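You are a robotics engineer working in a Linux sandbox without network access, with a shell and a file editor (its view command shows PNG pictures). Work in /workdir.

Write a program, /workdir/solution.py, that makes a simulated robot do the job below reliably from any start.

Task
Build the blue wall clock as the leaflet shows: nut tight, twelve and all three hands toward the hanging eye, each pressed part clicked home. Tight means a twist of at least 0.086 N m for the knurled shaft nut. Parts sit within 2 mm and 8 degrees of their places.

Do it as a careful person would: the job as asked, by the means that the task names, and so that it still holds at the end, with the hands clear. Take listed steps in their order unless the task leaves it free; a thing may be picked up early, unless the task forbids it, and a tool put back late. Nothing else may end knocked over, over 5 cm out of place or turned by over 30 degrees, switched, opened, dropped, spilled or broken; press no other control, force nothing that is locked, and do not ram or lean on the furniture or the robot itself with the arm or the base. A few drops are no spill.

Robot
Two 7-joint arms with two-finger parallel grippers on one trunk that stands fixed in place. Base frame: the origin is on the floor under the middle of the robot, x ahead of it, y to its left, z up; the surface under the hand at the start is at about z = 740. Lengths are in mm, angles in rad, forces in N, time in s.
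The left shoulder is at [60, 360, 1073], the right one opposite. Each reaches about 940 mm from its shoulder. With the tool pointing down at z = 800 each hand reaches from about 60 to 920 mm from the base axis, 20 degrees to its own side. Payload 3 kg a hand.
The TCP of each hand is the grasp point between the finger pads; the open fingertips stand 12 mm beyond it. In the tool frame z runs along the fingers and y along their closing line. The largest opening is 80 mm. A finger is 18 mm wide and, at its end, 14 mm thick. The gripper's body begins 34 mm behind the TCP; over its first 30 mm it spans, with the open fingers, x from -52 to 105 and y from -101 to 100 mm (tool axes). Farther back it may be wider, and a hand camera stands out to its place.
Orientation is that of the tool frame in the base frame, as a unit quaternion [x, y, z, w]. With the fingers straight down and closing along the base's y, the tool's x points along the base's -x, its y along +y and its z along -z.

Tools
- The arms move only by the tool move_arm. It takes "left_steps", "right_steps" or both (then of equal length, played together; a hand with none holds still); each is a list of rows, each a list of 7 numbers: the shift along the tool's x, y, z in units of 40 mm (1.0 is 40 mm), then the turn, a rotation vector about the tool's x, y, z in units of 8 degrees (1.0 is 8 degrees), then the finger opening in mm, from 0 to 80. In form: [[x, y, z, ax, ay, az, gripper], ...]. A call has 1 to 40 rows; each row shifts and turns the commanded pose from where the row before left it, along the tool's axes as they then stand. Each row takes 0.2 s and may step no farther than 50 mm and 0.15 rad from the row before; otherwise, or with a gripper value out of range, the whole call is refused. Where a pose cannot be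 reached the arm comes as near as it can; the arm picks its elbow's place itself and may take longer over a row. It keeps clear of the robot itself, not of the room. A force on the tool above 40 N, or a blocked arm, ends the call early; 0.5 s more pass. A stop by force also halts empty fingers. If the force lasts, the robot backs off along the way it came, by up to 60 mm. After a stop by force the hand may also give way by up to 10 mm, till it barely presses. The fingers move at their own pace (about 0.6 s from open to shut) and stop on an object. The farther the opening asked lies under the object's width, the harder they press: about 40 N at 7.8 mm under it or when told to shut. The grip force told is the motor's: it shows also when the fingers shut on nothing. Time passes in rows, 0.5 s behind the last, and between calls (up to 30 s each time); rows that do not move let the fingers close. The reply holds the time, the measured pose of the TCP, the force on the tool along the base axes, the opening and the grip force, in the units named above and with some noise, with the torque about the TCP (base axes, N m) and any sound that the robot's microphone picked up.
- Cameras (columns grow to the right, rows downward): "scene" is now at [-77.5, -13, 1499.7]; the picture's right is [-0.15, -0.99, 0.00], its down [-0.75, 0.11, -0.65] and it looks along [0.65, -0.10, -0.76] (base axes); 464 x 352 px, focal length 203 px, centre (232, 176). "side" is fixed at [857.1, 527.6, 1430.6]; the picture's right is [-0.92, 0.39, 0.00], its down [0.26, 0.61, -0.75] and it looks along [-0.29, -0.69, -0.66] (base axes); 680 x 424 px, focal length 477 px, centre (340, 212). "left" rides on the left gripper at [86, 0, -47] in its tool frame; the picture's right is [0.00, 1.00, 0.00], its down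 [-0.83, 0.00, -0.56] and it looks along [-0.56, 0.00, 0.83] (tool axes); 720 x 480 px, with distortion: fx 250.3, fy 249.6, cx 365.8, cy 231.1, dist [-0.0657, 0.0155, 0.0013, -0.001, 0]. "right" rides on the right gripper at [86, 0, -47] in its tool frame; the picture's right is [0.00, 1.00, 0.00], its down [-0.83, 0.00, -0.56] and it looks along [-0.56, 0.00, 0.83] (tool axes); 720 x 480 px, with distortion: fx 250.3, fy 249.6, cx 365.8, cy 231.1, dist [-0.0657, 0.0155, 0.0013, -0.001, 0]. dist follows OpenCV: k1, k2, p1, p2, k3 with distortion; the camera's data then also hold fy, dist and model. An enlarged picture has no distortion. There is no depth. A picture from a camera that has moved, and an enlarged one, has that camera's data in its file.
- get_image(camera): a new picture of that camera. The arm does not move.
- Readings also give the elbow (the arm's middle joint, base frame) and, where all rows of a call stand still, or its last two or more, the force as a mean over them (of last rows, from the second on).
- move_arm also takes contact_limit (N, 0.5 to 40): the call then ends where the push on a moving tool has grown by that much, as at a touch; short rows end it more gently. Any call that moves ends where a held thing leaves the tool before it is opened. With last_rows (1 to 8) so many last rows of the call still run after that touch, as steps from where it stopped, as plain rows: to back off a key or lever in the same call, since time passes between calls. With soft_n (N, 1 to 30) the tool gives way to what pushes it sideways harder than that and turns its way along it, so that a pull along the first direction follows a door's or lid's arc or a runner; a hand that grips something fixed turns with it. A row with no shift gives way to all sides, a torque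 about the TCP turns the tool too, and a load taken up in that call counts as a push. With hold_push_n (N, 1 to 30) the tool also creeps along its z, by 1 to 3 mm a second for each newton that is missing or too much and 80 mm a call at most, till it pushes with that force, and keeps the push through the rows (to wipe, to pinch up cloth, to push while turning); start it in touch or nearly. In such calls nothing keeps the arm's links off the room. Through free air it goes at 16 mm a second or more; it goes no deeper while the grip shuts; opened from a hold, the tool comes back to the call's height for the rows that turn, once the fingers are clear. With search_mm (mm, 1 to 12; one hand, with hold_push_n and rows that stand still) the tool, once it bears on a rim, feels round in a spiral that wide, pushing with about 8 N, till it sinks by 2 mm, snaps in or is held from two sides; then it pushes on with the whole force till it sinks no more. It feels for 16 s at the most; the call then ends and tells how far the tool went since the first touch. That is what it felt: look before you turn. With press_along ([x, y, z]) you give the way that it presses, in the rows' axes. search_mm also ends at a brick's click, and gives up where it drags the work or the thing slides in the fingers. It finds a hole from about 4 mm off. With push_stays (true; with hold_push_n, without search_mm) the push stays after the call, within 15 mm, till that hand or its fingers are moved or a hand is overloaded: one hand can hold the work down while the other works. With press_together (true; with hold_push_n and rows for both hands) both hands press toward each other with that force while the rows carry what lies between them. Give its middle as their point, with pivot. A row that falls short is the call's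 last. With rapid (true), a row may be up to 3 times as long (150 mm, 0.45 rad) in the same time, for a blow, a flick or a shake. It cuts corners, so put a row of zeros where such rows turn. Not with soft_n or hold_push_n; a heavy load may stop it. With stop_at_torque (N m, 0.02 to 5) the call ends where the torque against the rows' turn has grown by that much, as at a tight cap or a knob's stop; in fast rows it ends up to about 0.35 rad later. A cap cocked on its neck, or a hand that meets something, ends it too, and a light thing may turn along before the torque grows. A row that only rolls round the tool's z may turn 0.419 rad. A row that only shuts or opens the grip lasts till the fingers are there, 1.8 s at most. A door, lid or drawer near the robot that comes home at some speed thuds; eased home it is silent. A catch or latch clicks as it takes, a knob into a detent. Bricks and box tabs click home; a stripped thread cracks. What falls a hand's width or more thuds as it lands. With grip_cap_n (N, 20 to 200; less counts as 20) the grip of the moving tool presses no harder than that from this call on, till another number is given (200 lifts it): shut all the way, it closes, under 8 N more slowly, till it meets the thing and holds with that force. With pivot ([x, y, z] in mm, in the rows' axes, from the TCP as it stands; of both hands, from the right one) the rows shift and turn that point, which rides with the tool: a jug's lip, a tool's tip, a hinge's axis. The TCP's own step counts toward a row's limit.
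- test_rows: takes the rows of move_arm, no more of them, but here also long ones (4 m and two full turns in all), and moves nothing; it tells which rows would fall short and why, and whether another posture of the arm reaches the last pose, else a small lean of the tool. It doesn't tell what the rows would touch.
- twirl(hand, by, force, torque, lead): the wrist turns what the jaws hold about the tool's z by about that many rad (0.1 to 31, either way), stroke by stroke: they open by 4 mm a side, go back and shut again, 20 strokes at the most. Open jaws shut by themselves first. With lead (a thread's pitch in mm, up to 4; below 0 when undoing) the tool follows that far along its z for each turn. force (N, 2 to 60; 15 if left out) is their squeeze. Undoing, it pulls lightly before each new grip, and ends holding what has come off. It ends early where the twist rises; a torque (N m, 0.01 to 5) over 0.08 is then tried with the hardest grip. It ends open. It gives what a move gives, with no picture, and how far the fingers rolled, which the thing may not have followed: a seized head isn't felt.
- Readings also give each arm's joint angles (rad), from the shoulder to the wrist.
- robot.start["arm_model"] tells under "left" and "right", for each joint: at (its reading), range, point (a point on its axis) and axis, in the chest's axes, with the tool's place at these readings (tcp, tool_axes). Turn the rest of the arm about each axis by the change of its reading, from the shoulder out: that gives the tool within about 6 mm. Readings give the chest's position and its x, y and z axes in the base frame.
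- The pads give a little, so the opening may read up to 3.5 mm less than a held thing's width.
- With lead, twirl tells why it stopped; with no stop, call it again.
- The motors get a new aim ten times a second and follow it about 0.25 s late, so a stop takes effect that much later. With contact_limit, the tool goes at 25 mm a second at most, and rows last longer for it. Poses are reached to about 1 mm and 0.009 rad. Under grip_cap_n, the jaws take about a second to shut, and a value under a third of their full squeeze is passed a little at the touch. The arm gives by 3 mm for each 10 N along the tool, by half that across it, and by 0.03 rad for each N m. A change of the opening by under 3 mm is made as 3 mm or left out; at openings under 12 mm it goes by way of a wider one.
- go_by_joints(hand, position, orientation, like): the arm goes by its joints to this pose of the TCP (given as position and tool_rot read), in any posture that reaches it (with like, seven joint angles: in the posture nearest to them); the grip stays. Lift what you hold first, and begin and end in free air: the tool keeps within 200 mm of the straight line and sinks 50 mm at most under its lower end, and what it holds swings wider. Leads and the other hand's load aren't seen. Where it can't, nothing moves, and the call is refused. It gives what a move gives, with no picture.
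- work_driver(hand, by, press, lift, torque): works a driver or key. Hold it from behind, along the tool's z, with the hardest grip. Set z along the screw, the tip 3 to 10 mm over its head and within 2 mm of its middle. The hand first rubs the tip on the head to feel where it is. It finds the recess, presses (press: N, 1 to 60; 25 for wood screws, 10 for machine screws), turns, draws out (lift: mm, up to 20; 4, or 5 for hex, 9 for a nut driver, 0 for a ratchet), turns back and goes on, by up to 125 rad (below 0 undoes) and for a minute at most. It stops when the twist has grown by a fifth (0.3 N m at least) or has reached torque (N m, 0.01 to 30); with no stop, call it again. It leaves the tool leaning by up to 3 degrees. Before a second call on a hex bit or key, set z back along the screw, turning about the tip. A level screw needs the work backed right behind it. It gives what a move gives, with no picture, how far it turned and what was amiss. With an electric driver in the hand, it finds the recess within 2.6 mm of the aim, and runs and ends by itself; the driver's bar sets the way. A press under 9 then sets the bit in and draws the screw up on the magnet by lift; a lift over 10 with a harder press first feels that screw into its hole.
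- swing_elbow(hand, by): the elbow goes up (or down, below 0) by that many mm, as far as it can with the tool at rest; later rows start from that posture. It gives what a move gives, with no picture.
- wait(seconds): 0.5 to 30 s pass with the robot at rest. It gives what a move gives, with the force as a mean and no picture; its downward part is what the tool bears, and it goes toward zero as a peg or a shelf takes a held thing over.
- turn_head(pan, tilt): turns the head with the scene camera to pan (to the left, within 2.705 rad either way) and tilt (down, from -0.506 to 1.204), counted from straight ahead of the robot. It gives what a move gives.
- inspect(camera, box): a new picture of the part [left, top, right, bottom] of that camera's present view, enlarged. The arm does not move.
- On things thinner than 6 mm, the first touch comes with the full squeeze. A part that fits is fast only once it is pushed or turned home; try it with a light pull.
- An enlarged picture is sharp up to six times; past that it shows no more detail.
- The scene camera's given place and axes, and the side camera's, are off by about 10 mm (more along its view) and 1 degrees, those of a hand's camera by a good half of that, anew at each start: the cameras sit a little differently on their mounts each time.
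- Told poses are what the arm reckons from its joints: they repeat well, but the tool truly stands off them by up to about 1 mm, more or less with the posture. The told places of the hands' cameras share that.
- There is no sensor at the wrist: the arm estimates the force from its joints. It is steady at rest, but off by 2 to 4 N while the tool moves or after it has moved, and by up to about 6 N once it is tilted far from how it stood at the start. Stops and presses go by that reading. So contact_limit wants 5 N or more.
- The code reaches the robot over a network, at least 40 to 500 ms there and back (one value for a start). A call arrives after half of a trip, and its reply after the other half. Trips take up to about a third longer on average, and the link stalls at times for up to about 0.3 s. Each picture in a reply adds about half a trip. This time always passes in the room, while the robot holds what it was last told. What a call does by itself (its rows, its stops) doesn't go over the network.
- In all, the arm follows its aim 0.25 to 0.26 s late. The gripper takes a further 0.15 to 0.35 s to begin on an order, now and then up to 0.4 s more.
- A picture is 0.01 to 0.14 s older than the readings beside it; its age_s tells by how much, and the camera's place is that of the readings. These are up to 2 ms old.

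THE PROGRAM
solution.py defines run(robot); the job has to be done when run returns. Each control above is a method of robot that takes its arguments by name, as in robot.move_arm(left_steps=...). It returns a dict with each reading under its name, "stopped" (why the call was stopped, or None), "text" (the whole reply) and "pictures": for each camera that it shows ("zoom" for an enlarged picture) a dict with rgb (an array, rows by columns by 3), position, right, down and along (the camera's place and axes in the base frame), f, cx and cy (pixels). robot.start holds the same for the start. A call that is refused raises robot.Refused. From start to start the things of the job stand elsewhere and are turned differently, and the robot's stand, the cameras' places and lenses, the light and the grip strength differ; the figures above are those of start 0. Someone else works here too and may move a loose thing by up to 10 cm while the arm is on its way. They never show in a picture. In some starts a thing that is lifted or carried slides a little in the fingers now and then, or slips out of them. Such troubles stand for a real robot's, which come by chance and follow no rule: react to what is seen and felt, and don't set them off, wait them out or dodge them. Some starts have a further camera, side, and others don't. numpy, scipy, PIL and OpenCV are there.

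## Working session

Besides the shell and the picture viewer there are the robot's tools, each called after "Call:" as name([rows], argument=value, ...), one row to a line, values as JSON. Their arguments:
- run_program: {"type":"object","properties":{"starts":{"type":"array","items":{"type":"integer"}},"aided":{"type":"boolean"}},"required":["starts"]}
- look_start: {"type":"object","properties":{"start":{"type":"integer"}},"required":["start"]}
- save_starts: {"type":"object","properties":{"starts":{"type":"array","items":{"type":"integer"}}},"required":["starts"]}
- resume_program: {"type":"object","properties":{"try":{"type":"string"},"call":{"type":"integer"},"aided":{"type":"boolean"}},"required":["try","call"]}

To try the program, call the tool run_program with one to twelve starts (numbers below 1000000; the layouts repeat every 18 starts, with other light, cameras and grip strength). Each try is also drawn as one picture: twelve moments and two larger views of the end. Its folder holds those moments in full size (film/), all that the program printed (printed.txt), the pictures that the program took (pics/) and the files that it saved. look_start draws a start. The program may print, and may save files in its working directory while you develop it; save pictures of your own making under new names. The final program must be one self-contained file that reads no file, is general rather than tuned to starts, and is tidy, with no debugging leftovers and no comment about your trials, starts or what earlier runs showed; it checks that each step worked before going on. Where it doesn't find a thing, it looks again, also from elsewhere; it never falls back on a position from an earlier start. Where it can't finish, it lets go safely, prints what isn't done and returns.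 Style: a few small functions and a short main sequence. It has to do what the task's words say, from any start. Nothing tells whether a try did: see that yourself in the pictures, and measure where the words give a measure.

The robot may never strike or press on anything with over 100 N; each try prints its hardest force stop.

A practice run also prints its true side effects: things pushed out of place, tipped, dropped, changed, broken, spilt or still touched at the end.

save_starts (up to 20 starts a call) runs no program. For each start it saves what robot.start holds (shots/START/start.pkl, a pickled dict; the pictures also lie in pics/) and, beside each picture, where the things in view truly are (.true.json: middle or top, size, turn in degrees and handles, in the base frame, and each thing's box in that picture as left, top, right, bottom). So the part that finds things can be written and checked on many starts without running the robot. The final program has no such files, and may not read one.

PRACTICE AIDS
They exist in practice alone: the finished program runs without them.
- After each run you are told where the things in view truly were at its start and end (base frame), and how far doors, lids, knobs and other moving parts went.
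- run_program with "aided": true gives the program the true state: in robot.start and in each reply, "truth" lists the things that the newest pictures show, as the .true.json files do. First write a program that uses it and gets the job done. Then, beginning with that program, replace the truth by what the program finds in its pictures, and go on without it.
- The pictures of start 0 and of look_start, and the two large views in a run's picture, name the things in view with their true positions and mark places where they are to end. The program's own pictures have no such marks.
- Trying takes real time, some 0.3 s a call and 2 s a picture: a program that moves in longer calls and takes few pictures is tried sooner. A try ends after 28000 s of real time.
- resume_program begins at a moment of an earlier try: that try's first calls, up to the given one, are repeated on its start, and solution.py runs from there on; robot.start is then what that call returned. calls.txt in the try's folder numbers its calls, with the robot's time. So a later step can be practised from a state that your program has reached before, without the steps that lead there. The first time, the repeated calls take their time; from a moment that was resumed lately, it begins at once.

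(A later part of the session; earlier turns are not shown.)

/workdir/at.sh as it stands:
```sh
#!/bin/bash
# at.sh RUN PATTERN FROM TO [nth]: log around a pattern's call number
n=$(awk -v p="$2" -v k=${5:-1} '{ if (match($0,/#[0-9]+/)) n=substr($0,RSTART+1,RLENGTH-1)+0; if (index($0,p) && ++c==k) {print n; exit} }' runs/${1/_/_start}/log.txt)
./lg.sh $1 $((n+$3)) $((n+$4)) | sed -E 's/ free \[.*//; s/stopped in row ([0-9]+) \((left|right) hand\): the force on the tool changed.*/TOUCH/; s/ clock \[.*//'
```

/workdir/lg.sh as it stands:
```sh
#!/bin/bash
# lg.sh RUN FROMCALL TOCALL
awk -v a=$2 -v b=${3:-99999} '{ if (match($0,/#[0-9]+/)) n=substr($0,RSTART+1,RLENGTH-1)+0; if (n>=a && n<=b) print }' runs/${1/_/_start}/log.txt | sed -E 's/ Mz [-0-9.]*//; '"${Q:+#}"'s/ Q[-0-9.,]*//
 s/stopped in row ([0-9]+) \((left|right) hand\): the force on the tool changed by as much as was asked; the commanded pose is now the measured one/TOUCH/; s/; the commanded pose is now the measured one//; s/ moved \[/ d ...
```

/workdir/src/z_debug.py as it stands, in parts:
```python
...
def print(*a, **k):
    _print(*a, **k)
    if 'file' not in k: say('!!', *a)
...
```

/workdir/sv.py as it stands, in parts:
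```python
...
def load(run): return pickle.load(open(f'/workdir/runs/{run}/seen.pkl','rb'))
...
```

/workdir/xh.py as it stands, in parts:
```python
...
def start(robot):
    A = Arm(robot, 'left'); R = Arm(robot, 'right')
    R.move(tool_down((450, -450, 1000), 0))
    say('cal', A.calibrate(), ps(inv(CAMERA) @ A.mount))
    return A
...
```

```bash
cd /workdir && python3 - <<'E'
import pickle
s=pickle.load(open('shots/0/start.pkl','rb'))
for h in('left','right'):
    m=s['arm_model'][h]
    print(h, m.keys() if isinstance(m,dict) else type(m))
    for j in m['joints'] if 'joints' in m else []: print('  ',j)
E
for r in 126 127 128 139 141 143 3 4 7 8 9; do echo == $r; grep -E "check z|^!!|==== #[0-9]+ (screw|build_in nut|build_in stud at 12)" runs/022_start$r/log.txt | awk '/build_in nut/{p=1} /build_in stud/{p=0} p' | cut -c1-100 | tr '\n' ';'; echo; done
```

```text
left dict_keys(['at', 'range', 'point', 'axis', 'slides', 'tcp', 'tool_axes'])
right dict_keys(['at', 'range', 'point', 'axis', 'slides', 'tcp', 'tool_axes'])
== 126
==== #229 build_in nut clock [732.88 -13.86 740.28 | -107.6 0.0 0.0];   check z 5.59;==== #251 screw_down nut clock [732.65 -14.04 740.57 | -107.6 0.0 0.0];   check z 5.04;!! nut: it is not down yet;   check z 5.36;==== #274 screw_down nut clock [731.06 -13.67 740.01 | -108.3 0.0 -0.0];   check z 4.76;!! nut: it is not down yet;   check z 4.73;==== #298 screw_down nut clock [729.95 -12.61 739.80 | -108.8 0.0 -0.0];   check z 2.75;
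== 127
==== #226 build_in nut clock [632.07 8.82 740.18 | -85.1 0.0 -0.0];   check z 5.83;==== #249 screw_down nut clock [632.34 10.12 740.28 | -85.5 0.0 -0.0];   check z 1.34;
== 128
==== #231 build_in nut clock [687.89 210.75 740.38 | 85.1 -0.0 0.0];   check z 6.01;==== #254 screw_down nut clock [687.40 211.39 740.61 | 85.5 -0.0 0.0];   check z 1.62;
== 139
==== #227 build_in nut clock [732.01 118.43 740.74 | -97.6 0.0 -0.0];   check z 5.76;==== #252 screw_down nut clock [731.40 118.88 740.39 | -97.6 0.0 -0.0];   check z 1.45;
== 141
==== #230 build_in nut clock [624.58 -39.69 739.45 | -87.5 -0.0 -0.0];   check z 5.32;==== #255 screw_down nut clock [623.40 -40.02 739.84 | -87.4 -0.0 -0.0];   check z 0.96;
== 143
==== #242 build_in nut clock [727.89 109.77 740.92 | -88.9 0.0 -0.0];   check z 5.87;==== #265 screw_down nut clock [728.51 110.18 741.03 | -88.9 0.0 0.0];   check z 1.70;
== 3

== 4
==== #229 build_in nut clock [632.74 -3.51 741.00 | -87.4 0.0 0.0];   check z 5.88;==== #252 screw_down nut clock [632.56 -3.48 740.95 | -87.4 0.0 0.0];   check z 4.97;!! nut: it is not down yet;   check z 5.26;==== #292 screw_down nut clock [629.47 -1.60 741.14 | -88.0 0.0 0.0];   check z 1.16;
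== 7
==== #241 build_in nut clock [581.01 47.57 740.20 | -103.1 -0.0 0.0];!! nut: injected;   check z -2.19;==== #260 screw_down nut clock [581.03 47.56 740.65 | -103.1 -0.0 0.0];!! nut: the fingers did not close on it;   check z -2.30;==== #272 screw_down nut clock [581.36 47.52 740.72 | -102.9 0.0 0.0];!! nut: the fingers did not close on it;   check z -2.54;==== #285 screw_down nut clock [581.00 47.59 740.42 | -102.9 0.0 0.0];!! nut: the fingers did not close on it;   check z -1.56;==== #300 screw_down nut clock [581.15 47.96 740.32 | -102.9 0.0 0.0];!! nut: the fingers did not close on it;   check z -2.54;==== #313 screw_down nut clock [581.38 47.49 740.70 | -102.7 0.0 0.0];!! nut: the fingers did not close on it;   check z -2.52;==== #326 screw_down nut clock [581.86 47.59 740.74 | -102.7 0.0 0.0];!! nut: the fingers did not close on it;   check z -2.36;==== #337 screw_down nut clock [582.46 47.58 740.45 | -102.6 0.0 0.0];!! nut: the fingers did not close on it;!! GAVE UP nut the nut is not fast in its place;
== 8
==== #231 build_in nut clock [677.46 127.50 740.73 | 148.4 -0.0 0.0];   check z 5.39;==== #253 screw_down nut clock [677.51 127.98 740.47 | 148.5 -0.0 0.0];   check z 1.53;
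== 9
```

```bash
cd /workdir && W=190 Q=1 ./at.sh 022_126 "screw_down" -4 90 | cut -c1-200
```

```text
  #247 r [732.5 -14.0 780.2 | 27.8] w16.8/0 g49 F -0.6 0.8 0.0 Q0.4,1.1,0.1,1.2,-0.1,0.9,0.0
  #248 r [732.6 -14.0 780.2 | 27.8] w22.8/23 g0 F -0.5 0.9 -0.2 Q0.4,1.1,0.1,1.2,-0.1,0.9,0.0
  #249 r [733.2 -13.8 815.2 | 27.8] w22.8/23 g0 F -0.1 2.4 -0.4 Q0.4,1.0,0.1,1.2,-0.1,0.9,0.0
==== #249 fasten nut
==== #249 height_in_seat nut
see#250 see_clock dial [732.65 -14.04 766.27 | -107.6] q1.0 d[0.44 -0.23 0.31 | -0.0]
see#251 height_in_seat nut [731.29 -14.62 772.66 | -107.6] q0.94 d[0.96 -1.13 2.44 | 0.0]
   check z 5.59
==== #251 screw_down nut
  #252 r [732.4 -13.6 785.2 | 127.2] w27.8/28 g0 F -0.1 1.8 -0.2 Q0.2,1.1,0.4,1.2,-0.4,1.0,-1.6
  #253 r [732.8 -13.7 782.0 | 127.2] w27.8/28 g0 F 0.2 1.7 0.9 Q0.2,1.1,0.4,1.2,-0.4,1.0,-1.6
  #254 r [732.7 -13.8 782.1 | 127.1] w16.6/0 g49 F -0.1 1.1 0.9 Q0.2,1.1,0.4,1.2,-0.4,1.0,-1.6 grip_ca=200
  #255 r [732.7 -13.7 782.1 | 127.2] w16.6/0 g49 F -4.1 -1.1 9.9 Q0.2,1.1,0.4,1.2,-0.4,1.0,-1.6 hold_pu=10
  #256 r [732.6 -13.8 782.0 | 52.6 -0.5 0.0] w16.6/0 g49 F -6.0 -1.7 7.9 Q0.4,1.1,0.2,1.2,-0.2,0.9,-0.4 hold_pu=10
see#257 see_clock dial [732.69 -13.91 766.17 | -107.7] q0.91 d[-0.11 -0.08 -0.1 | 34.9]
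  #258 r [732.8 -13.7 781.7 | -22.7] w16.8/0 g49 F -5.0 -2.5 9.2 Q0.5,1.0,-0.1,1.2,0.1,0.9,0.8 hold_pu=10
see#259 see_clock dial [732.8 -13.84 766.09 | -107.6] q0.92 d[-0.13 0.0 -0.08 | 35.1]
  #260 r [732.8 -13.7 781.5 | -97.7] w16.8/0 g49 F -4.3 -2.4 11.7 Q0.7,1.1,-0.3,1.2,0.3,0.9,2.0 hold_pu=10
see#261 see_clock dial [732.91 -13.85 766.11 | -107.6] q0.95 d[-0.08 0.07 0.01 | 35.0]
  #262 r [731.5 -12.0 778.9 | -104.6 0.3 -0.5] w16.6/0 g49 F -0.2 3.9 -1.1 Q0.8,1.1,-0.4,1.2,0.5,1.0,2.1 hold_pu=10 | right hand out of reach, approached as far as the arm can: row 2 (row 2:
see#263 see_clock dial [731.52 -12.94 766.01 | -108.2] q0.93 d[0.55 -1.56 -0.1 | 34.5]
  #264 r [731.3 -12.5 778.9 | -104.6 0.3 -0.5] w16.6/0 g49 F -0.5 3.8 -1.1 Q0.8,1.1,-0.4,1.2,0.5,1.0,2.1
  #265 r [731.6 -12.7 779.0 | -104.6 0.2 -0.7] w28.6/29 g0 F -0.1 2.5 -0.8 Q0.8,1.1,-0.4,1.2,0.5,1.0,2.1
  #266 r [730.8 -12.0 813.6 | -104.6 0.2 -0.7] w28.6/29 g0 F 1.1 0.5 1.6 Q0.8,1.1,-0.5,1.2,0.5,1.0,2.1
==== #266 height_in_seat nut
see#267 see_clock dial [731.13 -13.29 766.26 | -108.3] q0.98 d[0.45 -0.26 0.25 | -0.1]
see#268 height_in_seat nut [730.97 -11.9 772.1 | -108.3] q0.92 d[-1.27 -0.59 1.89 | 0.0]
   check z 5.04
!! nut: it is not down yet
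==== #268 recover nut
  #269 r [731.1 -12.3 813.5 | -104.6 0.2 -0.7] w28.6/29 g0 F 1.2 0.3 1.7 Q0.8,1.1,-0.5,1.2,0.5,1.0,2.1 seconds=0.6
  #270 r [731.1 -12.3 813.5 | -104.6 0.2 -0.7] w28.6/29 g0 F 1.2 0.3 1.7 Q0.8,1.1,-0.5,1.2,0.5,1.0,2.1
  #271 r [731.1 -12.3 813.5 | -104.6 0.2 -0.7] w34.6/35 g0 F 1.2 0.3 1.8 Q0.8,1.1,-0.5,1.2,0.5,1.0,2.1
  #272 r [731.5 -13.5 848.4 | -104.6 0.2 -0.7] w34.6/35 g0 F -0.5 0.1 -0.1 Q0.8,1.0,-0.5,1.2,0.5,1.1,2.1
   truth [('knurled shaft nut', [731.0, -13.0, 773.0], 16.0, 0)]
==== #272 fasten nut
==== #272 height_in_seat nut
see#273 see_clock dial [731.06 -13.67 765.71 | -108.3] q0.99 d[0.38 0.05 -0.55 | 0.0]
see#274 height_in_seat nut [730.98 -12.52 771.87 | -108.3] q0.97 d[-1.07 -0.44 2.21 | 0.0]
   check z 5.36
==== #274 screw_down nut
  #275 r [731.0 -13.0 785.7 | 127.1] w27.6/28 g0 F 0.3 0.8 0.7 Q0.4,1.0,0.2,1.2,-0.2,0.9,-1.7
  #276 r [730.9 -12.8 782.4 | 127.0] w27.6/28 g0 F -0.6 1.3 0.6 Q0.4,1.1,0.2,1.2,-0.2,0.9,-1.7
  #277 r [731.1 -13.8 781.6 | 127.0] w27.6/28 g0 F -0.8 1.9 0.5 Q0.4,1.1,0.2,1.2,-0.2,0.9,-1.7
  #278 r [731.0 -13.8 781.7 | 127.5] w16.8/0 g49 F -0.9 2.1 0.4 Q0.4,1.1,0.2,1.2,-0.2,0.9,-1.7 grip_ca=200
  #279 r [731.1 -13.8 781.6 | 127.6] w16.8/0 g49 F -5.6 -0.5 9.4 Q0.4,1.1,0.2,1.2,-0.2,0.9,-1.7 hold_pu=10
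  #280 r [730.9 -13.6 781.4 | 52.2] w16.8/0 g49 F -5.9 -1.5 9.8 Q0.5,1.0,-0.0,1.2,0.1,0.9,-0.5 hold_pu=10
see#281 see_clock dial [731.25 -13.68 766.13 | -108.2] q0.94 d[-0.14 0.12 0.42 | 35.0]
  #282 r [730.9 -13.3 781.2 | -22.6] w16.8/0 g49 F -4.4 -0.4 10.4 Q0.6,1.1,-0.3,1.2,0.3,0.9,0.7 hold_pu=10
see#283 see_clock dial [731.31 -13.59 766.1 | -108.2] q0.92 d[-0.1 -0.03 -0.02 | 35.0]
  #284 r [731.5 -13.0 781.1 | -97.7] w16.8/0 g50 F -3.0 -0.1 8.7 Q0.8,1.1,-0.4,1.2,0.5,1.0,2.0 hold_pu=10
see#285 see_clock dial [731.72 -13.45 766.18 | -108.3] q0.95 d[-0.41 0.13 0.08 | 34.9]
  #286 r [729.9 -12.4 778.8 | -106.3 -0.5 -0.3] w16.6/0 g49 F -3.9 0.6 4.2 Q0.8,1.1,-0.5,1.2,0.6,1.0,2.1 hold_pu=10 | right hand out of reach, approached as far as the arm can: row 2 (row 2:
see#287 see_clock dial [730.15 -12.87 765.97 | -108.8] q0.94 d[0.91 -1.41 -0.21 | 34.5]
  #288 r [729.9 -12.4 778.8 | -106.3 -0.5 -0.3] w16.6/0 g49 F -2.5 3.2 3.4 Q0.8,1.1,-0.5,1.2,0.6,1.0,2.1
  #289 r [730.1 -13.0 778.0 | -106.3 -0.5 -0.3] w28.6/29 g0 F -1.5 1.4 0.5 Q0.8,1.1,-0.5,1.2,0.6,1.0,2.1
  #290 r [730.2 -13.5 812.6 | -106.3 -0.5 -0.3] w28.6/29 g0 F -0.7 1.4 0.1 Q0.9,1.1,-0.6,1.2,0.6,1.0,2.1
==== #290 height_in_seat nut
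see#291 see_clock dial [730.44 -13.43 765.71 | -108.9] q0.97 d[0.44 0.46 -0.26 | -0.0]
see#292 height_in_seat nut [730.33 -12.12 771.27 | -108.9] q1.0 d[-1.21 -0.52 1.61 | 0.0]
   check z 4.76
!! nut: it is not down yet
==== #292 recover nut
  #293 r [730.0 -12.8 812.9 | -106.3 -0.5 -0.3] w28.6/29 g0 F -1.0 1.4 0.5 Q0.9,1.1,-0.6,1.2,0.6,1.0,2.1 seconds=0.6
  #294 r [730.0 -12.8 812.9 | -106.3 -0.5 -0.3] w28.6/29 g0 F -1.0 1.5 0.5 Q0.9,1.1,-0.6,1.2,0.6,1.0,2.1
  #295 r [730.0 -12.8 812.9 | -106.3 -0.5 -0.3] w34.6/35 g0 F -1.0 1.4 0.5 Q0.9,1.1,-0.6,1.2,0.6,1.0,2.1
  #296 r [729.6 -12.8 847.9 | -106.3] w34.6/35 g0 F 0.2 -0.1 -0.5 Q0.9,1.0,-0.6,1.2,0.6,1.1,2.1
   truth [('knurled shaft nut', [730.0, -12.0, 773.0], 134.0, 0)]
==== #296 fasten nut
==== #296 height_in_seat nut
see#297 see_clock dial [729.95 -12.61 765.5 | -108.8] q0.99 d[-0.62 -0.73 -0.21 | 0.0]
see#298 height_in_seat nut [729.66 -11.47 771.03 | -108.8] q1.0 d[-0.98 -0.64 1.58 | 0.0]
   check z 4.73
==== #298 screw_down nut
  #299 r [729.8 -13.4 785.6 | 127.4] w27.6/28 g0 F -0.2 1.4 1.4 Q0.4,1.0,0.1,1.2,-0.1,0.9,-1.7
  #300 r [729.6 -12.5 781.5 | 127.3] w27.6/28 g0 F -0.4 0.9 0.8 Q0.4,1.0,0.1,1.2,-0.1,0.9,-1.7
  #301 r [729.5 -12.3 781.7 | 127.4] w16.3/0 g49 F -0.5 0.8 1.4 Q0.4,1.0,0.1,1.2,-0.1,0.9,-1.7 grip_ca=200
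  #302 r [729.6 -12.3 781.6 | 127.4] w16.3/0 g49 F -4.6 -1.4 9.8 Q0.4,1.0,0.1,1.2,-0.1,0.9,-1.7 hold_pu=10
  #303 r [730.0 -12.2 781.5 | 52.5] w16.3/0 g49 F -5.8 -0.4 9.3 Q0.6,1.0,-0.1,1.2,0.1,0.9,-0.5 hold_pu=10
see#304 see_clock dial [730.14 -12.61 766.09 | -108.8] q0.94 d[-0.16 0.12 0.6 | 35.0]
  #305 r [730.4 -12.6 781.3 | -22.4] w16.3/0 g49 F -2.5 -0.7 12.1 Q0.7,1.1,-0.3,1.2,0.3,0.9,0.7 hold_pu=10
see#306 see_clock dial [730.44 -12.71 766.01 | -108.8] q0.91 d[-0.18 0.25 -0.09 | 35.0]
  #307 r [730.3 -12.7 781.2 | -97.4] w16.3/0 g49 F -6.4 -3.5 12.4 Q0.8,1.1,-0.5,1.2,0.5,1.0,1.9 hold_pu=10
see#308 see_clock dial [730.64 -12.73 766.04 | -108.9] q0.95 d[-0.15 0.13 0.03 | 34.9]
  #309 r [729.1 -11.9 781.1 | -108.0] w16.3/0 g49 F -0.7 3.5 2.5 Q0.9,1.2,-0.6,1.2,0.6,1.0,2.1 hold_pu=10 | right hand out of reach, approached as far as the arm can: row 2 (row 2: joint 7 a
see#310 see_clock dial [729.48 -12.01 765.94 | -109.2] q0.91 d[0.51 -1.27 -0.09 | 34.7]
  #311 r [729.1 -11.9 781.1 | -108.0] w16.3/0 g49 F -0.4 3.2 1.5 Q0.9,1.2,-0.6,1.2,0.6,1.0,2.1
  #312 r [729.1 -11.9 781.1 | -108.0] w28.3/28 g0 F 0.0 2.8 0.5 Q0.9,1.2,-0.6,1.2,0.7,1.0,2.1
  #313 r [729.0 -11.4 783.8 | 127.3] w28.3/28 g0 F -0.9 1.3 -0.3 Q0.4,1.0,0.1,1.2,-0.1,0.9,-1.7
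  #314 r [728.9 -12.0 782.3 | 127.2] w28.3/28 g0 F -0.4 1.3 0.2 Q0.4,1.0,0.1,1.2,-0.1,0.9,-1.7
  #315 r [730.0 -11.8 781.3 | 127.2] w28.3/28 g0 F 0.0 1.2 0.1 Q0.4,1.0,0.1,1.2,-0.1,0.9,-1.7
  #316 r [730.0 -11.9 781.3 | 127.2] w16.6/0 g49 F 0.0 1.1 0.3 Q0.4,1.0,0.1,1.2,-0.1,0.9,-1.7 grip_ca=200
  #317 r [730.2 -11.8 781.2 | 127.2] w16.6/0 g49 F -5.1 -1.5 10.6 Q0.4,1.0,0.1,1.2,-0.1,0.9,-1.7 hold_pu=10
  #318 r [729.4 -11.8 781.1 | 52.3] w16.6/0 g49 F -3.5 -1.3 9.1 Q0.6,1.0,-0.1,1.2,0.1,0.9,-0.5 hold_pu=10
see#319 see_clock dial [730.12 -11.49 766.19 | -109.1] q0.93 d[-0.82 -0.05 0.24 | 35.1]
  #320 r [729.3 -10.7 781.0 | -22.3] w16.6/0 g49 F -5.8 0.4 9.7 Q0.7,1.1,-0.3,1.2,0.4,0.9,0.7 hold_pu=10
see#321 see_clock dial [730.32 -11.19 766.16 | -109.1] q0.91 d[-0.35 -0.13 -0.03 | 35.0]
  #322 r [730.0 -10.6 780.7 | -97.5] w16.6/0 g50 F -2.2 2.2 10.1 Q0.8,1.1,-0.5,1.2,0.6,1.0,1.9 hold_pu=10
see#323 see_clock dial [730.28 -11.58 766.01 | -109.2] q0.94 d[0.27 0.29 -0.15 | 34.9]
  #324 r [730.4 -10.9 780.7 | -107.2] w16.6/0 g49 F -2.4 0.5 0.1 Q0.8,1.1,-0.6,1.2,0.6,1.0,2.1 hold_pu=10 | right hand out of reach, approached as far as the arm can: row 2 (row 2: joint 7 a
see#325 see_clock dial [730.51 -11.84 765.98 | -109.9] q0.92 d[-0.04 0.35 -0.03 | 34.3]
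  #326 r [730.4 -10.9 780.7 | -107.2] w16.6/0 g49 F -2.2 0.8 -0.5 Q0.8,1.1,-0.6,1.2,0.6,1.0,2.1
  #327 r [730.4 -10.9 780.7 | -107.2] w27.6/28 g0 F -1.8 0.3 -0.5 Q0.8,1.1,-0.6,1.2,0.6,1.0,2.1
  #328 r [730.8 -10.8 783.9 | 127.3] w27.6/28 g0 F -0.4 2.2 0.7 Q0.4,1.0,0.1,1.2,-0.1,0.9,-1.7
  #329 r [730.8 -11.6 781.5 | 127.2] w27.6/28 g0 F -0.8 2.4 0.6 Q0.4,1.0,0.1,1.2,-0.1,0.9,-1.7
  #330 r [730.8 -11.6 781.7 | 127.2] w16.6/0 g49 F -1.0 2.1 0.7 Q0.4,1.0,0.1,1.2,-0.1,0.9,-1.7 grip_ca=200
  #331 r [730.9 -11.5 781.6 | 127.2] w16.6/0 g49 F -5.2 -0.1 9.3 Q0.4,1.0,0.1,1.2,-0.1,0.9,-1.7 hold_pu=10
  #332 r [730.6 -11.5 781.5 | 52.4] w16.6/0 g49 F -4.7 -3.3 10.6 Q0.5,1.0,-0.1,1.2,0.1,0.9,-0.5 hold_pu=10
see#333 see_clock dial [731.07 -11.51 766.14 | -109.9] q0.95 d[-0.65 0.05 0.16 | 35.1]
  #334 r [730.5 -11.1 781.4 | -22.7] w16.6/0 g49 F -2.2 1.5 8.9 Q0.7,1.1,-0.3,1.2,0.3,0.9,0.7 hold_pu=10
see#335 see_clock dial [731.1 -11.41 766.18 | -109.9] q0.92 d[-0.08 -0.07 0.05 | 34.9]
  #336 r [731.0 -10.9 781.3 | -97.9] w16.6/0 g48 F -2.8 0.3 8.7 Q0.8,1.1,-0.5,1.2,0.5,1.0,2.0 hold_pu=10
see#337 see_clock dial [731.31 -11.47 766.23 | -109.9] q0.93 d[-0.14 0.17 0.05 | 35.0]
  #338 r [729.1 -10.2 780.3 | -108.6] w16.6/0 g50 F -5.4 0.7 5.2 Q0.9,1.2,-0.6,1.2,0.7,1.0,2.1 hold_pu=10 | right hand out of reach, approached as far as the arm can: row 2 (row 2: joint 7 a
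see#339 see_clock dial [729.25 -10.81 766.06 | -110.8] q0.93 d[1.31 -1.72 -0.17 | 34.1]
  #340 r [729.2 -10.2 780.3 | -108.6] w16.6/0 g50 F -3.7 2.0 4.0 Q0.9,1.2,-0.6,1.2,0.7,1.0,2.1
  #341 r [729.2 -10.2 780.3 | -108.6] w27.6/28 g0 F 0.0 2.1 0.1 Q0.9,1.2,-0.6,1.2,0.7,1.0,2.1
```

```bash
cd /workdir && python3 - <<'E'
import pickle, numpy as np
s=pickle.load(open('shots/0/start.pkl','rb'))
for h in('left','right'):
    m=s['arm_model'][h]
    print(h)
    for k in m: print('  ',k,np.round(np.array(m[k],float),3).tolist())
E
W=190 Q=1 ./at.sh 022_127 "screw_down" 0 14 | cut -c1-200; W=190 Q=1 ./at.sh 022_127 "build_in stud at 12" -22 0 | cut -c1-200
```

```text
left
   at [0.364, -0.073, 0.102, 2.277, 0.009, 0.936, 0.461]
   range [[-2.862, 2.862], [-1.728, 1.728], [-2.862, 2.862], [0.105, 3.037], [-2.862, 2.862], [-0.576, 3.124], [-3.648, 2.077]]
   point [[60.0, 360.0, 0.0], [60.0, 360.0, 0.0], [38.5, 368.2, 315.2], [112.0, 331.2, 321.1], [432.8, 171.4, 160.4], [432.8, 171.4, 160.4], [511.8, 132.3, 53.5]]
   axis [[0.0, 0.0, -1.0], [0.356, 0.935, 0.0], [0.068, -0.026, -0.997], [0.449, 0.894, 0.007], [-0.722, 0.358, 0.592], [0.444, 0.896, -0.0], [-0.001, 0.001, 1.0]]
   slides [0.0, 0.0, 0.0, 0.0, 0.0, 0.0, 0.0]
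   tcp [511.9, 132.2, -46.5]
   tool_axes [[-1.0, -0.001, -0.001], [-0.001, 1.0, -0.001], [0.001, -0.001, -1.0]]
right
   at [0.023, -0.323, 0.083, 2.426, 0.031, 1.038, 0.085]
   range [[-2.862, 2.862], [-1.728, 1.728], [-2.862, 2.862], [0.105, 3.037], [-2.862, 2.862], [-0.576, 3.124], [-3.648, 2.077]]
   point [[60.0, -360.0, 0.0], [60.0, -360.0, 0.0], [-40.4, -362.3, 299.6], [37.4, -353.7, 325.7], [408.5, -319.1, 201.9], [408.5, -319.1, 201.9], [496.1, -311.5, 94.9]]
   axis [[0.0, 0.0, 1.0], [-0.023, 1.0, 0.0], [-0.318, -0.007, 0.948], [-0.102, 0.994, -0.026], [0.858, 0.074, -0.508], [-0.086, 0.996, 0.0], [0.0, 0.0, -1.0]]
   slides [0.0, 0.0, 0.0, 0.0, 0.0, 0.0, 0.0]
   tcp [496.1, -311.5, -5.1]
   tool_axes [[-1.0, -0.001, 0.0], [-0.001, 1.0, 0.0], [0.0, 0.0, -1.0]]
see#249 height_in_seat nut [631.27 10.29 772.61 | -85.5] q0.92 d[-0.25 -1.05 2.68 | -0.0]
   check z 5.83
==== #249 screw_down nut
  #250 l [632.7 10.4 784.1 | 68.7] w27.7/28 g0 F -2.2 -0.5 1.4 Q0.5,0.8,0.0,1.7,0.0,0.7,1.7
  #251 l [632.8 10.5 781.5 | 68.6] w27.7/28 g0 F -2.1 0.4 2.0 Q0.5,0.8,0.0,1.7,0.0,0.7,1.7
  #252 l [632.9 10.5 781.7 | 68.7] w16.7/0 g38 F -2.1 0.4 1.5 Q0.5,0.8,0.0,1.7,0.0,0.7,1.7 grip_ca=200
  #253 l [632.9 10.4 781.7 | 68.7] w16.7/0 g38 F -5.0 2.6 9.5 Q0.5,0.8,0.0,1.7,0.0,0.7,1.7 hold_pu=10
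  #254 l [633.3 9.6 781.3 | -6.2] w16.7/0 g38 F -1.3 0.1 7.8 Q0.3,0.8,0.2,1.7,-0.3,0.7,0.6 hold_pu=10
see#255 see_clock dial [632.9 10.03 765.78 | -85.5] q0.93 d[-0.2 0.53 -0.2 | 35.0]
  #256 l [632.6 9.0 781.2 | -81.2] w16.7/0 g38 F -4.3 1.3 12.3 Q0.1,0.9,0.5,1.7,-0.5,0.7,-0.6 hold_pu=10
see#257 see_clock dial [632.69 9.84 765.82 | -85.6] q0.94 d[0.27 -0.09 0.04 | 34.9]
  #258 l [631.9 9.3 781.0 | -156.3] w16.7/0 g38 F -4.0 2.0 10.4 Q-0.0,0.9,0.7,1.7,-0.7,0.8,-1.8 hold_pu=10
see#259 see_clock dial [632.65 9.91 765.81 | -85.6] q0.91 d[-0.04 -0.07 -0.01 | 35.0]
  #260 l [632.3 10.0 780.8 | 128.7] w16.7/0 g38 F -3.6 2.7 8.8 Q-0.1,1.0,0.8,1.6,-0.9,0.9,-3.0 hold_pu=10
see#261 see_clock dial [632.89 9.94 765.76 | -85.5] q0.95 d[-0.16 0.2 -0.05 | 35.1]
  #262 l [632.3 10.0 780.8 | 128.7] w16.7/0 g38 F -3.7 2.6 9.0 Q-0.1,1.0,0.8,1.6,-0.9,0.9,-3.0
  #263 l [632.3 10.0 780.9 | 128.7] w16.7/0 g38 F -1.2 -0.6 4.5 Q-0.1,1.0,0.8,1.6,-0.9,0.9,-3.0
see#352 see_clock dial [634.98 9.18 765.8 | -85.6] q0.94 d[0.11 0.17 -0.13 | 35.0]
  #353 l [635.0 8.9 780.4 | -156.5] w16.3/0 g38 F -3.3 1.8 9.9 Q0.1,0.9,0.5,1.6,-0.6,0.8,-1.8 hold_pu=10
see#354 see_clock dial [634.99 9.2 765.75 | -85.5] q0.93 d[-0.01 -0.0 -0.06 | 35.1]
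  #355 l [635.1 8.9 780.2 | 128.6] w16.3/0 g38 F -3.7 3.9 9.4 Q-0.1,1.0,0.7,1.6,-0.8,0.9,-3.0 hold_pu=10
see#356 see_clock dial [635.12 9.25 765.74 | -85.6] q0.97 d[-0.12 0.08 -0.0 | 34.9]
  #357 l [635.2 8.8 780.2 | 128.6] w16.3/0 g38 F -3.8 4.0 9.5 Q-0.1,1.0,0.7,1.6,-0.8,0.9,-3.0
  #358 l [634.9 9.0 780.2 | 128.6] w16.3/0 g38 F 1.0 0.1 3.0 Q-0.1,1.0,0.7,1.6,-0.8,0.9,-3.0
  #359 l [633.7 9.6 778.2 | 128.6] w28.4/28 g0 F -0.9 1.0 1.4 Q-0.1,1.0,0.7,1.6,-0.8,0.9,-3.0
  #360 l [634.4 9.5 786.5 | 68.4] w28.4/28 g0 F -0.3 -0.1 0.9 Q0.7,0.8,-0.2,1.7,0.2,0.7,1.6
  #361 l [634.6 9.6 782.5 | 68.2] w28.4/28 g0 F -1.8 0.8 1.9 Q0.7,0.8,-0.2,1.7,0.2,0.7,1.6
  #362 l [635.7 9.7 781.4 | 68.2] w28.4/28 g0 F -2.0 0.5 1.6 Q0.7,0.8,-0.2,1.7,0.2,0.7,1.6
  #363 l [635.6 9.7 781.4 | 68.2] w16.3/0 g38 F -1.9 0.9 1.3 Q0.7,0.8,-0.2,1.7,0.2,0.7,1.6 grip_ca=200
  #364 l [635.7 9.7 781.3 | 68.2] w16.3/0 g38 F -4.9 2.8 9.2 Q0.7,0.8,-0.2,1.7,0.2,0.7,1.6 hold_pu=10
  #365 l [636.1 8.8 781.4 | -6.4] w16.3/0 g38 F -0.9 0.0 8.8 Q0.5,0.8,0.0,1.7,-0.1,0.7,0.5 hold_pu=10
see#366 see_clock dial [635.23 9.26 766.03 | -85.8] q0.91 d[-0.07 0.09 0.28 | 34.8]
  #367 l [635.3 8.7 778.7 | -81.4] w16.5/0 g38 F -3.6 1.1 9.0 Q0.3,0.8,0.3,1.7,-0.3,0.7,-0.7 hold_pu=10
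see#368 see_clock dial [635.24 9.14 765.72 | -85.9] q0.94 d[0.1 0.07 -0.31 | 34.9]
  #369 l [635.3 8.7 778.7 | -81.5] w16.3/0 g38 F -3.5 1.3 9.1 Q0.3,0.8,0.3,1.7,-0.3,0.7,-0.7
  #370 l [635.3 8.8 778.7 | -81.5] w16.3/0 g38 F -1.3 -0.1 3.7 Q0.3,0.8,0.3,1.7,-0.3,0.7,-0.7
  #371 l [635.1 9.9 777.6 | -81.6] w28.4/28 g0 F -1.1 0.4 0.8 Q0.3,0.8,0.3,1.7,-0.3,0.7,-0.7
  #372 l [634.5 9.9 812.2 | -81.5] w28.4/28 g0 F -0.8 1.1 -0.9 Q0.3,0.8,0.3,1.7,-0.3,0.7,-0.7
==== #372 height_in_seat nut
see#373 see_clock dial [634.94 9.57 765.48 | -85.9] q0.98 d[-0.45 -0.27 -0.24 | 0.0]
see#374 height_in_seat nut [634.66 10.61 767.62 | -85.9] q0.83 d[-1.06 -0.21 -1.81 | 0.0]
   check z 1.34
   sounds nut []
==== #374 build_in stud at 12
```

```bash
cd /workdir && W=170 Q=1 ./at.sh 022_7 "build_in nut" 0 32 | cut -c1-200; grep -n "did not get through" -B8 runs/022_start7/log.txt | cut -c1-330 | head -30
```

```text
see#241 height_in_seat brass washer [582.21 47.22 764.24 | -103.1] q0.81 d[0.07 1.25 -4.81 | 0.0]
   check z -1.86
   sounds brass washer []
TRIAL nut 0.5
==== #241 build_in nut
  #242 l [618.8 27.1 880.5 | -28.6] w24.8/25 g0 F -2.2 0.3 1.6 Q0.7,0.5,-0.2,1.8,0.1,0.8,-0.1
see#243 see_clock dial [580.75 47.15 765.89 | -103.1] q1.0 d[0.47 -0.16 -0.01 | 0.0]
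==== #243 grab nut
  #244 l [457.9 102.9 827.6 | -30.0] w27.5/28 g0 F 1.7 0.8 3.0 Q0.8,0.3,-0.2,2.5,0.1,0.4,-0.0
see#245 sight_up nut [406.77 135.17 760.92 | 150.0] q1.0 d[0.66 0.58 0.19 | 0.0]
  #246 l [406.2 135.1 794.5 | -29.9] w27.5/28 g0 F -0.1 0.5 0.8 Q0.7,0.3,-0.1,2.7,0.1,0.2,-0.1
see#247 sight_up nut [406.15 135.39 760.57 | 150.0] q1.0 d[0.65 0.13 -0.35 | -0.0]
  #248 l [407.6 134.5 783.4 | -29.9] w27.5/28 g0 F -0.6 1.7 1.8 Q0.8,0.3,-0.1,2.6,0.2,0.2,-0.1
  #249 l [407.4 134.9 770.2 | -29.9] w27.5/28 g0 F -1.0 -1.5 2.3 Q0.7,0.3,-0.1,2.6,0.2,0.2,-0.1 contact=8
  #250 l [407.5 135.0 770.2 | -29.9] w16.7/0 g35 F -1.1 -1.6 2.3 Q0.7,0.3,-0.1,2.6,0.2,0.2,-0.1 grip_ca=200.0
  #251 l [407.5 135.0 770.2 | -29.9] w16.7/0 g35 F -1.0 -1.5 2.2 Q0.7,0.3,-0.1,2.6,0.2,0.2,-0.1
   grabbed [407.01 134.96 759.89 | 150.0] cost 49 left
hand#252 nut [-0.41 -0.02 -10.48 | 179.9 0.7 0.0] q0.94 was [-0.38 -0.27 -10.31 | 179.9]
  #253 l [407.8 134.3 778.4 | -29.9] w16.7/0 g35 F -1.2 0.0 1.5 Q0.7,0.3,-0.1,2.6,0.2,0.2,-0.1
==== #253 insert nut
INJECT drop at row 4 of 8
  #254 l [580.4 46.7 806.7 | -28.5] w24.8/0 g0 F -1.3 0.8 2.4 Q0.7,0.6,-0.2,2.0,0.2,0.6,-0.1
!! nut: injected
==== #254 recover nut
  #255 l [580.3 46.7 806.7 | -28.0] w24.8/25 g0 F -0.7 0.8 1.7 Q0.7,0.6,-0.2,2.0,0.2,0.6,-0.1 seconds=0.6
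  #256 l [580.3 46.7 806.7 | -28.0] w24.8/25 g0 F -0.8 0.7 1.9 Q0.7,0.6,-0.2,2.0,0.2,0.6,-0.1
  #257 l [580.3 46.7 806.7 | -28.0] w30.9/31 g0 F -0.8 0.8 2.0 Q0.7,0.6,-0.2,2.0,0.2,0.6,-0.1
  #258 l [580.5 46.8 842.6 | -28.0] w30.9/31 g0 F -0.6 0.4 3.4 Q0.7,0.5,-0.2,2.0,0.2,0.6,-0.1
   truth [('knurled shaft nut', [482.0, 100.0, 743.0], -141.0, 180)]
==== #258 fasten nut
==== #258 height_in_seat nut
see#259 see_clock dial [581.03 47.56 766.35 | -103.1] q1.0 d[-0.47 0.18 0.46 | -0.0]
see#260 height_in_seat nut [579.86 48.24 764.96 | -103.1] q0.36 d[-0.4 -1.29 -5.34 | -0.0]
   check z -2.19
==== #260 screw_down nut
  #261 l [580.9 47.8 784.8 | 68.9] w27.9/28 g0 F -2.3 1.4 -0.2 Q1.0,0.7,-0.5,2.0,0.5,0.6,1.4
  #262 l [581.0 47.6 783.1 | 68.9] w27.9/28 g0 F -2.7 1.9 0.5 Q1.0,0.7,-0.4,2.0,0.5,0.6,1.4
  #263 l [581.0 47.5 781.9 | 68.9] w27.9/28 g0 F -2.7 1.8 0.7 Q1.0,0.7,-0.4,2.0,0.5,0.6,1.4
  #264 l [581.0 47.5 782.0 | 68.8] w6.1/0 g35 F -3.2 2.3 0.9 Q1.0,0.7,-0.4,2.0,0.5,0.6,1.4 grip_ca=200
  #265 l [581.1 47.5 781.9 | 68.8] w6.1/0 g35 F -6.8 4.5 12.0 Q1.0,0.7,-0.4,2.0,0.5,0.6,1.4 hold_pu=10
!! nut: the fingers did not close on it
==== #265 recover nut
  #266 l [581.1 47.4 781.9 | 68.8] w6.1/0 g35 F -6.7 4.6 11.8 Q1.0,0.7,-0.4,2.0,0.5,0.6,1.4 seconds=0.6
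  #267 l [581.2 47.4 781.9 | 68.8] w6.1/0 g35 F -6.4 4.5 11.9 Q1.0,0.7,-0.4,2.0,0.5,0.6,1.4
  #268 l [581.0 47.5 781.9 | 68.8] w6.1/0 g35 F -0.4 0.2 2.5 Q1.0,0.7,-0.4,2.0,0.5,0.6,1.4
  #269 l [579.9 48.5 781.0 | 68.8] w12.2/12 g0 F -3.4 1.9 1.2 Q1.0,0.7,-0.4,2.0,0.5,0.6,1.4
  #270 l [580.5 47.8 816.1 | 68.8] w12.2/12 g0 F -0.9 1.2 3.4 Q1.0,0.6,-0.5,2.0,0.5,0.6,1.4
   truth [('knurled shaft nut', [482.0, 100.0, 743.0], -141.0, 180)]
==== #270 fasten nut
==== #270 height_in_seat nut
see#271 see_clock dial [581.36 47.52 766.42 | -102.9] q0.98 d[-0.03 0.34 0.07 | 0.1]
see#272 height_in_seat nut [580.4 46.45 764.92 | -102.9] q0.44 d[1.26 -0.7 -5.45 | 0.0]
   check z -2.30
==== #272 screw_down nut
  #273 l [581.6 48.3 784.8 | 68.8] w28.2/28 g0 F -0.9 1.0 2.1 Q1.0,0.7,-0.5,2.0,0.5,0.6,1.4
145-  #131 t116.0 l [338.00 348.80 756.80 | 23.0 -0.2 0.1] w12.9/0 g35 F -0.5 0.0 1.4 Mz 0.15 Q0.2,0.3,-0.3,3.0,-0.6,-0.1,0.9  | 
146-   grabbed [323.54 342.25 747.35 | 23.2 0.0 0.0] cost 149 left
147-hand#132 battery [-15.86 -0.12 -9.07 | 0.4 0.2 -0.1] q0.99 was [-15.91 -0.40 -9.38 | 0.2 0.2 -0.1] free [15.86 -0.12  9.07]
148-  #133 t117.3 l [338.30 348.90 765.20 | 23.0 -0.2 0.1] w12.9/0 g35 F -0.6 -0.4 0.8 Mz -0.1 Q0.1,0.2,-0.3,3.0,-0.6,-0.1,0.9  | 
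149-==== #133 insert battery clock [582.37 45.14 740.73 | -103.9 0.0 0.0]
150-  #134 t118.8 l [343.20 348.40 799.10 | 23.1 0.2 0.0] w12.9/0 g35 F -1.2 -0.7 1.2 Mz -0.05 Q-0.7,0.1,0.6,3.0,-0.5,0.1,0.8  | left hand out of reach, approached as far as the arm can: row 1 (row 1: joint 4 at its end (1 is at the shoulder); short by 8.0 mm and 0.0 rad)
151-  #135 t119.5 l [343.30 348.50 798.90 | 23.1 0.1 -0.1] w12.9/0 g35 F -1.0 -0.5 1.3 Mz 0.02 Q-0.7,0.1,0.6,3.0,-0.5,0.1,0.8  | left hand out of reach, approached as far as the arm can: row 1 (row 1: joint 4 at its end (1 is at the shoulder); short by 24.0 mm and 0.0 rad)
152-  #136 t122.5 l [419.40 520.20 1080.10 | 0.1 -0.0 0.2] w12.9/0 g35 F -0.2 0.6 2.6 Mz 0.06 Q-0.1,-0.5,-0.3,2.5,-0.2,1.1,-0.3 hand=left positio=[420.0, 520.0, 1080.0] orienta=[0, 1, 0, 0] like=[0.147, -0.007, 0.082, 2.161, 0.0, 0.988, 0.229] | 
153:!! battery: the left arm did not get through
```

```bash
cd /workdir && W=150 ./at.sh 022_139 "build_in long hand" 0 34; echo; W=150 ./at.sh 022_141 "build_in sweep hand" 8 34
```

```text
see#596 height_in_seat short hand [729.65 119.75 777.4 | -96.5] q0.87 d[0.15 -0.85 -0.58 | 0.1]
   check z 0.62
   sounds short hand ['snap']
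==== #596 build_in long hand
  #597 l [772.5 114.3 880.5 | -6.4] w16.7/17 g0 F 0.9 -1.1 -0.1
see#598 see_clock dial [730.03 120.21 767.29 | -96.6] q0.81 d[-0.35 -0.52 -0.3 | 0.0]
==== #598 grab long hand
  #599 l [594.0 -110.8 837.2 | -12.5] w23.9/24 g0 F 0.7 0.2 0.9
see#600 sight_up long hand [520.47 -95.21 761.51 | -102.3] q1.0 d[-1.26 0.36 1.24 | 0.1]
  #601 l [519.9 -94.4 795.6 | -12.5] w23.9/24 g0 F 2.3 -1.0 0.1
see#602 sight_up long hand [521.21 -95.24 760.45 | -102.3] q1.0 d[-0.12 0.72 -1.06 | -0.0]
  #603 l [520.6 -95.4 784.7 | -12.5] w23.9/24 g0 F 1.8 -0.3 0.5
  #604 l [520.9 -95.3 772.4 | -12.5] w23.9/24 g0 F 0.5 -0.6 1.5 contact=8
  #605 l [520.9 -95.3 772.2 | -12.5] w8.7/0 g42 F 0.4 -0.5 1.4 grip_ca=200.0
  #606 l [520.9 -95.3 772.2 | -12.5] w8.7/0 g42 F 0.5 -0.5 1.4
   grabbed [520.49 -95.11 761.2 | -102.4] cost 56 left
hand#607 long hand [0.59 -0.04 -11.24 | -89.5] q0.9 was [-0.44 0.07 -11.0 | -89.9]
  #608 l [521.0 -95.3 781.2 | -12.5] w8.7/0 g42 F 1.2 -0.3 -0.9
==== #608 insert long hand
  #609 l [728.5 121.1 804.2 | -6.7] w8.7/0 g42 F 1.5 -0.1 0.9
see#610 see_clock dial [730.46 120.12 767.15 | -96.6] q0.66 d[0.04 0.43 -0.14 | -0.0]
hand#611 long hand [0.94 -0.03 -11.48 | -89.5 -0.5 0.1] q0.87 was [0.59 -0.04 -11.24 | -89.5]
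  #612 l [729.7 120.2 800.5 | -7.2] w8.7/0 g42 F 1.6 -0.5 0.5
  #613 l [729.6 120.2 799.1 | -7.2] w8.7/0 g42 F 1.9 -0.2 -0.3
  #614 l [729.7 120.3 800.0 | -7.2] w8.7/0 g42 F 2.6 -0.3 -0.8
   off after settle [-0.0 0.48 8.69 | -0.2 -0.6 -0.0]
  #615 l [728.9 119.4 791.7 | -7.8] w8.7/0 g42 F 5.4 -6.4 9.4 hold_pu=8 search_=3 | the left tool went since the first touch: [-1.6, -0.5, 0.1]
   off after stay [1.03 -0.12 0.4 | -0.7 -0.8 0.4]
  #616 l [729.3 119.5 790.4 | -7.7] w8.7/0 g42 F 4.1 -4.3 12.2  | heard: snap
   off after press [0.86 0.27 -0.9 | -0.6 -0.7 0.4]
  #617 l [729.3 119.5 790.4 | -7.7] w8.7/0 g42 F 3.7 -4.2 12.7
  #618 l [729.3 119.5 790.5 | -7.7] w8.7/0 g42 F 5.0 -3.5 6.2
  #619 l [729.2 119.8 790.6 | -7.5] w8.7/0 g42 F 3.9 -4.1 3.0
  #620 l [728.4 121.2 789.2 | -7.3] w14.8/15 g0 F 1.5 -0.9 1.8
  #621 l [729.0 121.3 824.2 | -7.3] w14.8/15 g0 F 1.6 -1.0 -1.1
==== #621 fasten long hand
==== #621 height_in_seat long hand
see#622 see_clock dial [729.55 119.88 767.22 | -93.2] q0.75 d[0.36 -0.54 -0.11 | 3.4]
see#623 height_in_seat long hand [729.07 119.72 779.98 | -97.2] q0.89 d[0.18 -0.47 -0.94 | -4.0]
   check z 0.26
   sounds long hand ['snap']
==== #623 build_in sweep hand
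  #624 l [772.6 116.7 880.3 | -3.1] w14.8/15 g0 F 1.5 -0.5 0.5
see#625 see_clock dial [728.85 119.96 767.1 | -93.2] q0.8 d[-0.04 -0.7 -0.12 | 0.0]
==== #625 grab sweep hand
  #626 l [584.8 -163.5 838.5 | -12.4] w23.9/24 g0 F 1.3 0.0 0.5
see#627 sight_up sweep hand [508.72 -148.7 763.53 | -102.3] q0.97 d[-0.28 0.54 1.92 | -0.1]
  #628 l [507.7 -148.6 798.6 | -12.3] w23.9/24 g0 F 1.9 0.2 0.8
see#629 sight_up sweep hand [508.56 -148.84 761.27 | -102.3] q0.94 d[0.17 -0.12 -2.26 | -0.0]
  #630 l [508.9 -149.2 783.8 | -12.3] w23.9/24 g0 F 1.6 -0.8 0.6

  #617 r [455.1 -326.3 785.0 | 8.0] w23.8/24 g0 F -2.0 -1.2 0.0
  #618 r [454.8 -326.2 772.3 | 8.0] w23.8/24 g0 F -1.1 0.1 -0.1 contact=8
  #619 r [454.8 -326.2 772.2 | 8.0] w7.4/0 g48 F -1.0 0.1 -0.2 grip_ca=200.0
  #620 r [454.8 -326.2 772.2 | 8.0] w7.4/0 g48 F -1.1 0.1 -0.3
   grabbed [454.72 -326.43 761.39 | -81.7] cost 48 right
hand#621 sweep hand [0.61 0.0 -11.42 | -89.6] q0.73 was [-0.15 -0.15 -10.81 | -89.7]
  #622 r [455.0 -326.3 781.2 | 8.0] w7.4/0 g48 F -1.2 -0.5 0.0
==== #622 insert sweep hand
  #623 r [623.1 -40.5 806.8 | 5.0] w7.4/0 g48 F 0.0 -1.1 -0.1
see#624 see_clock dial [625.65 -41.27 767.06 | -84.9] q0.66 d[-0.44 0.18 0.17 | 0.0]
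hand#625 sweep hand [0.24 0.02 -11.04 | -89.6] q0.87 was [0.61 0.0 -11.42 | -89.6]
  #626 r [625.2 -42.0 800.5 | 4.5] w7.4/0 g48 F -2.0 -0.5 -1.0
  #627 r [625.9 -42.1 799.7 | 4.5] w7.4/0 g48 F -0.9 -1.1 0.7
  #628 r [625.8 -41.9 799.7 | 4.5] w7.4/0 g48 F -0.7 -0.8 0.5
   off after settle [0.38 0.54 4.8 | -0.2]
  #629 r [626.1 -40.0 795.0 | 4.8] w7.4/0 g48 F -5.4 -6.9 9.6 hold_pu=8 search_=3 | the right tool went since the first touch: [0.4, 1.5, 0.1]
   off after stay [-1.45 1.0 0.1 | 0.2]
  #630 r [626.1 -40.2 794.7 | 4.2 -0.6 0.2] w7.4/0 g48 F -3.2 -5.2 12.3
  #631 r [626.1 -40.8 793.9 | 4.2 -0.7 0.3] w7.4/0 g48 F -1.5 -5.1 12.4  | heard: snap
   off after press [-0.75 1.0 -0.99 | -0.4 0.5 0.7]
  #632 r [626.1 -40.8 793.9 | 4.2 -0.7 0.2] w7.4/0 g48 F -1.5 -5.0 12.6
  #633 r [625.9 -40.9 794.0 | 4.4 -0.7 0.3] w7.4/0 g48 F 0.6 -1.7 6.2
  #634 r [625.6 -41.0 794.2 | 4.4 -0.6 0.3] w7.4/0 g48 F 0.4 -0.7 2.4
  #635 r [624.5 -40.9 792.1 | 4.2 -0.1 0.5] w13.3/13 g0 F 1.1 -0.8 1.1
  #636 r [624.2 -41.1 827.3 | 4.2 -0.1 0.5] w13.3/13 g0 F 0.5 -0.7 0.3
==== #636 fasten sweep hand
==== #636 height_in_seat sweep hand
see#637 see_clock dial [625.75 -41.31 766.93 | -88.1] q0.72 d[-0.19 0.23 -0.22 | -3.1]
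see#638 height_in_seat sweep hand [625.02 -41.02 783.81 | -85.3] q0.92 d[-0.31 -0.71 -1.03 | 2.8]
   check z 0.17
   sounds sweep hand ['snap']
==== #638 build_in bezel
==== #638 grab bezel
  #639 r [732.5 -231.5 869.5 | 89.4] w20.3/20 g0 F 0.5 -1.0 0.8
see#640 sight_up bezel [730.23 -268.42 739.52 | 84.6] q0.96 d[0.59 1.96 0.84 | -4.7]
  #641 r [737.9 -189.5 778.8 | 84.7] w20.3/20 g0 F 1.2 -0.4 0.6
see#642 sight_up bezel [730.03 -268.42 740.34 | 83.9] q0.55 d[-0.02 0.2 0.82 | -0.6]
  #643 r [738.2 -190.7 768.4 | 84.2] w20.3/20 g0 F -0.5 -0.9 0.6
```

```bash
cd /workdir && ls runs/022_start139 | head -20; for r in 128 139 141 143 126 127; do echo == $r; grep -E "see_clock dial|height_in_seat (short|long|sweep) hand \[|first touch|==== #[0-9]+ build_in (short|long|sweep|bezel)" runs/022_start$r/log.txt | awk '/build_in short/{p=1} /build_in bezel/{p=0} p' | sed -E 's/.*first touch: (\[.*\]).*/ touch\1/; s/see#[0-9]+ see_clock dial \[.*\| (-?[0-9.]+) .*\] (q[0-9.]+) moved.*/ clock \1 \2/; s/see#[0-9]+ height_in_seat ([a-z]+) hand \[.*\| (-?[0-9.]+) .*\] (q[0-9.]+) moved.*/ \1=\2/; s/==== #[0-9]+ build_in ([a-z]+) .*/\n\1:/' | tr -d '\n' | sed -E 's/(short|long|sweep):/\n\1:/g'; echo; done
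```

```text
calls.txt
film
film.png
log.txt
pics
printed.txt
seen.pkl
solution.py
states.pkl
== 128

short: clock 90.9 q0.78 clock 90.9 q0.75 touch[-0.2, -0.1, -0.7] clock 90.8 q0.73 short=90.7
long: clock 90.8 q0.78 clock 90.8 q0.71 touch[-0.3, 1.0, -0.2] clock 93.2 q0.72 long=90.7
sweep: clock 93.2 q0.77 clock 93.2 q0.75 touch[0.2, 0.1, -0.8] clock 93.3 q0.73 sweep=93.4
== 139

short: clock -97.3 q0.81 clock -97.3 q0.69 touch[-1.6, 0.3, -0.1] clock -96.6 q0.74 short=-96.5
long: clock -96.6 q0.81 clock -96.6 q0.66 touch[-1.6, -0.5, 0.1] clock -93.2 q0.75 long=-97.2
sweep: clock -93.2 q0.80 clock -93.1 q0.67 touch[0.0, 0.1, -0.7] clock -92.8 q0.75 sweep=-93.1
== 141

short: clock -84.7 q0.78 clock -84.7 q0.68 touch[-1.4, -0.4, -5.8] clock -85.0 q0.69 short=-85.9
long: clock -84.9 q0.78 clock -85.0 q0.65 touch[-0.4, -0.2, -0.8] clock -84.9 q0.72 long=-84.8
sweep: clock -84.9 q0.78 clock -84.9 q0.66 touch[0.4, 1.5, 0.1] clock -88.1 q0.72 sweep=-85.3
== 143

short: clock -89.2 q0.78 clock -89.2 q0.63 touch[-0.7, 0.1, -5.7] clock -86.9 q0.71 short=-89.0
long: clock -86.8 q0.78 clock -86.9 q0.65 touch[-0.3, -0.2, -0.7] clock -87.0 q0.69 long=-86.9
sweep: clock -86.9 q0.76 clock -86.9 q0.62 touch[-0.6, 0.1, -1.2] clock -86.9 q0.70 sweep=-87.3
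== 126

short: clock -111.5 q0.79 clock -111.5 q0.69 touch[-0.5, -0.5, -1.5] clock -111.5 q0.72 short=-111.6
long: clock -111.4 q0.78 clock -111.5 q0.70 touch[-0.6, 1.0, -0.9] clock -111.3 q0.73 long=-111.5
sweep: clock -111.3 q0.77 clock -111.2 q0.70 touch[-0.2, -0.3, -1.3] clock -111.2 q0.73 sweep=-111.3
== 127

short: clock -86.0 q0.79 clock -85.9 q0.65 touch[0.0, 4.5, -4.8] clock -85.3 q0.71 short=-86.5
long: clock -85.3 q0.79 clock -85.3 q0.65 touch[2.4, 3.0, -0.2] clock -85.3 q0.74 long=-85.9
sweep: clock -85.4 q0.78 clock -85.4 q0.70 touch[-0.2, -0.3, -0.9] clock -85.4 q0.77 sweep=-85.2
```

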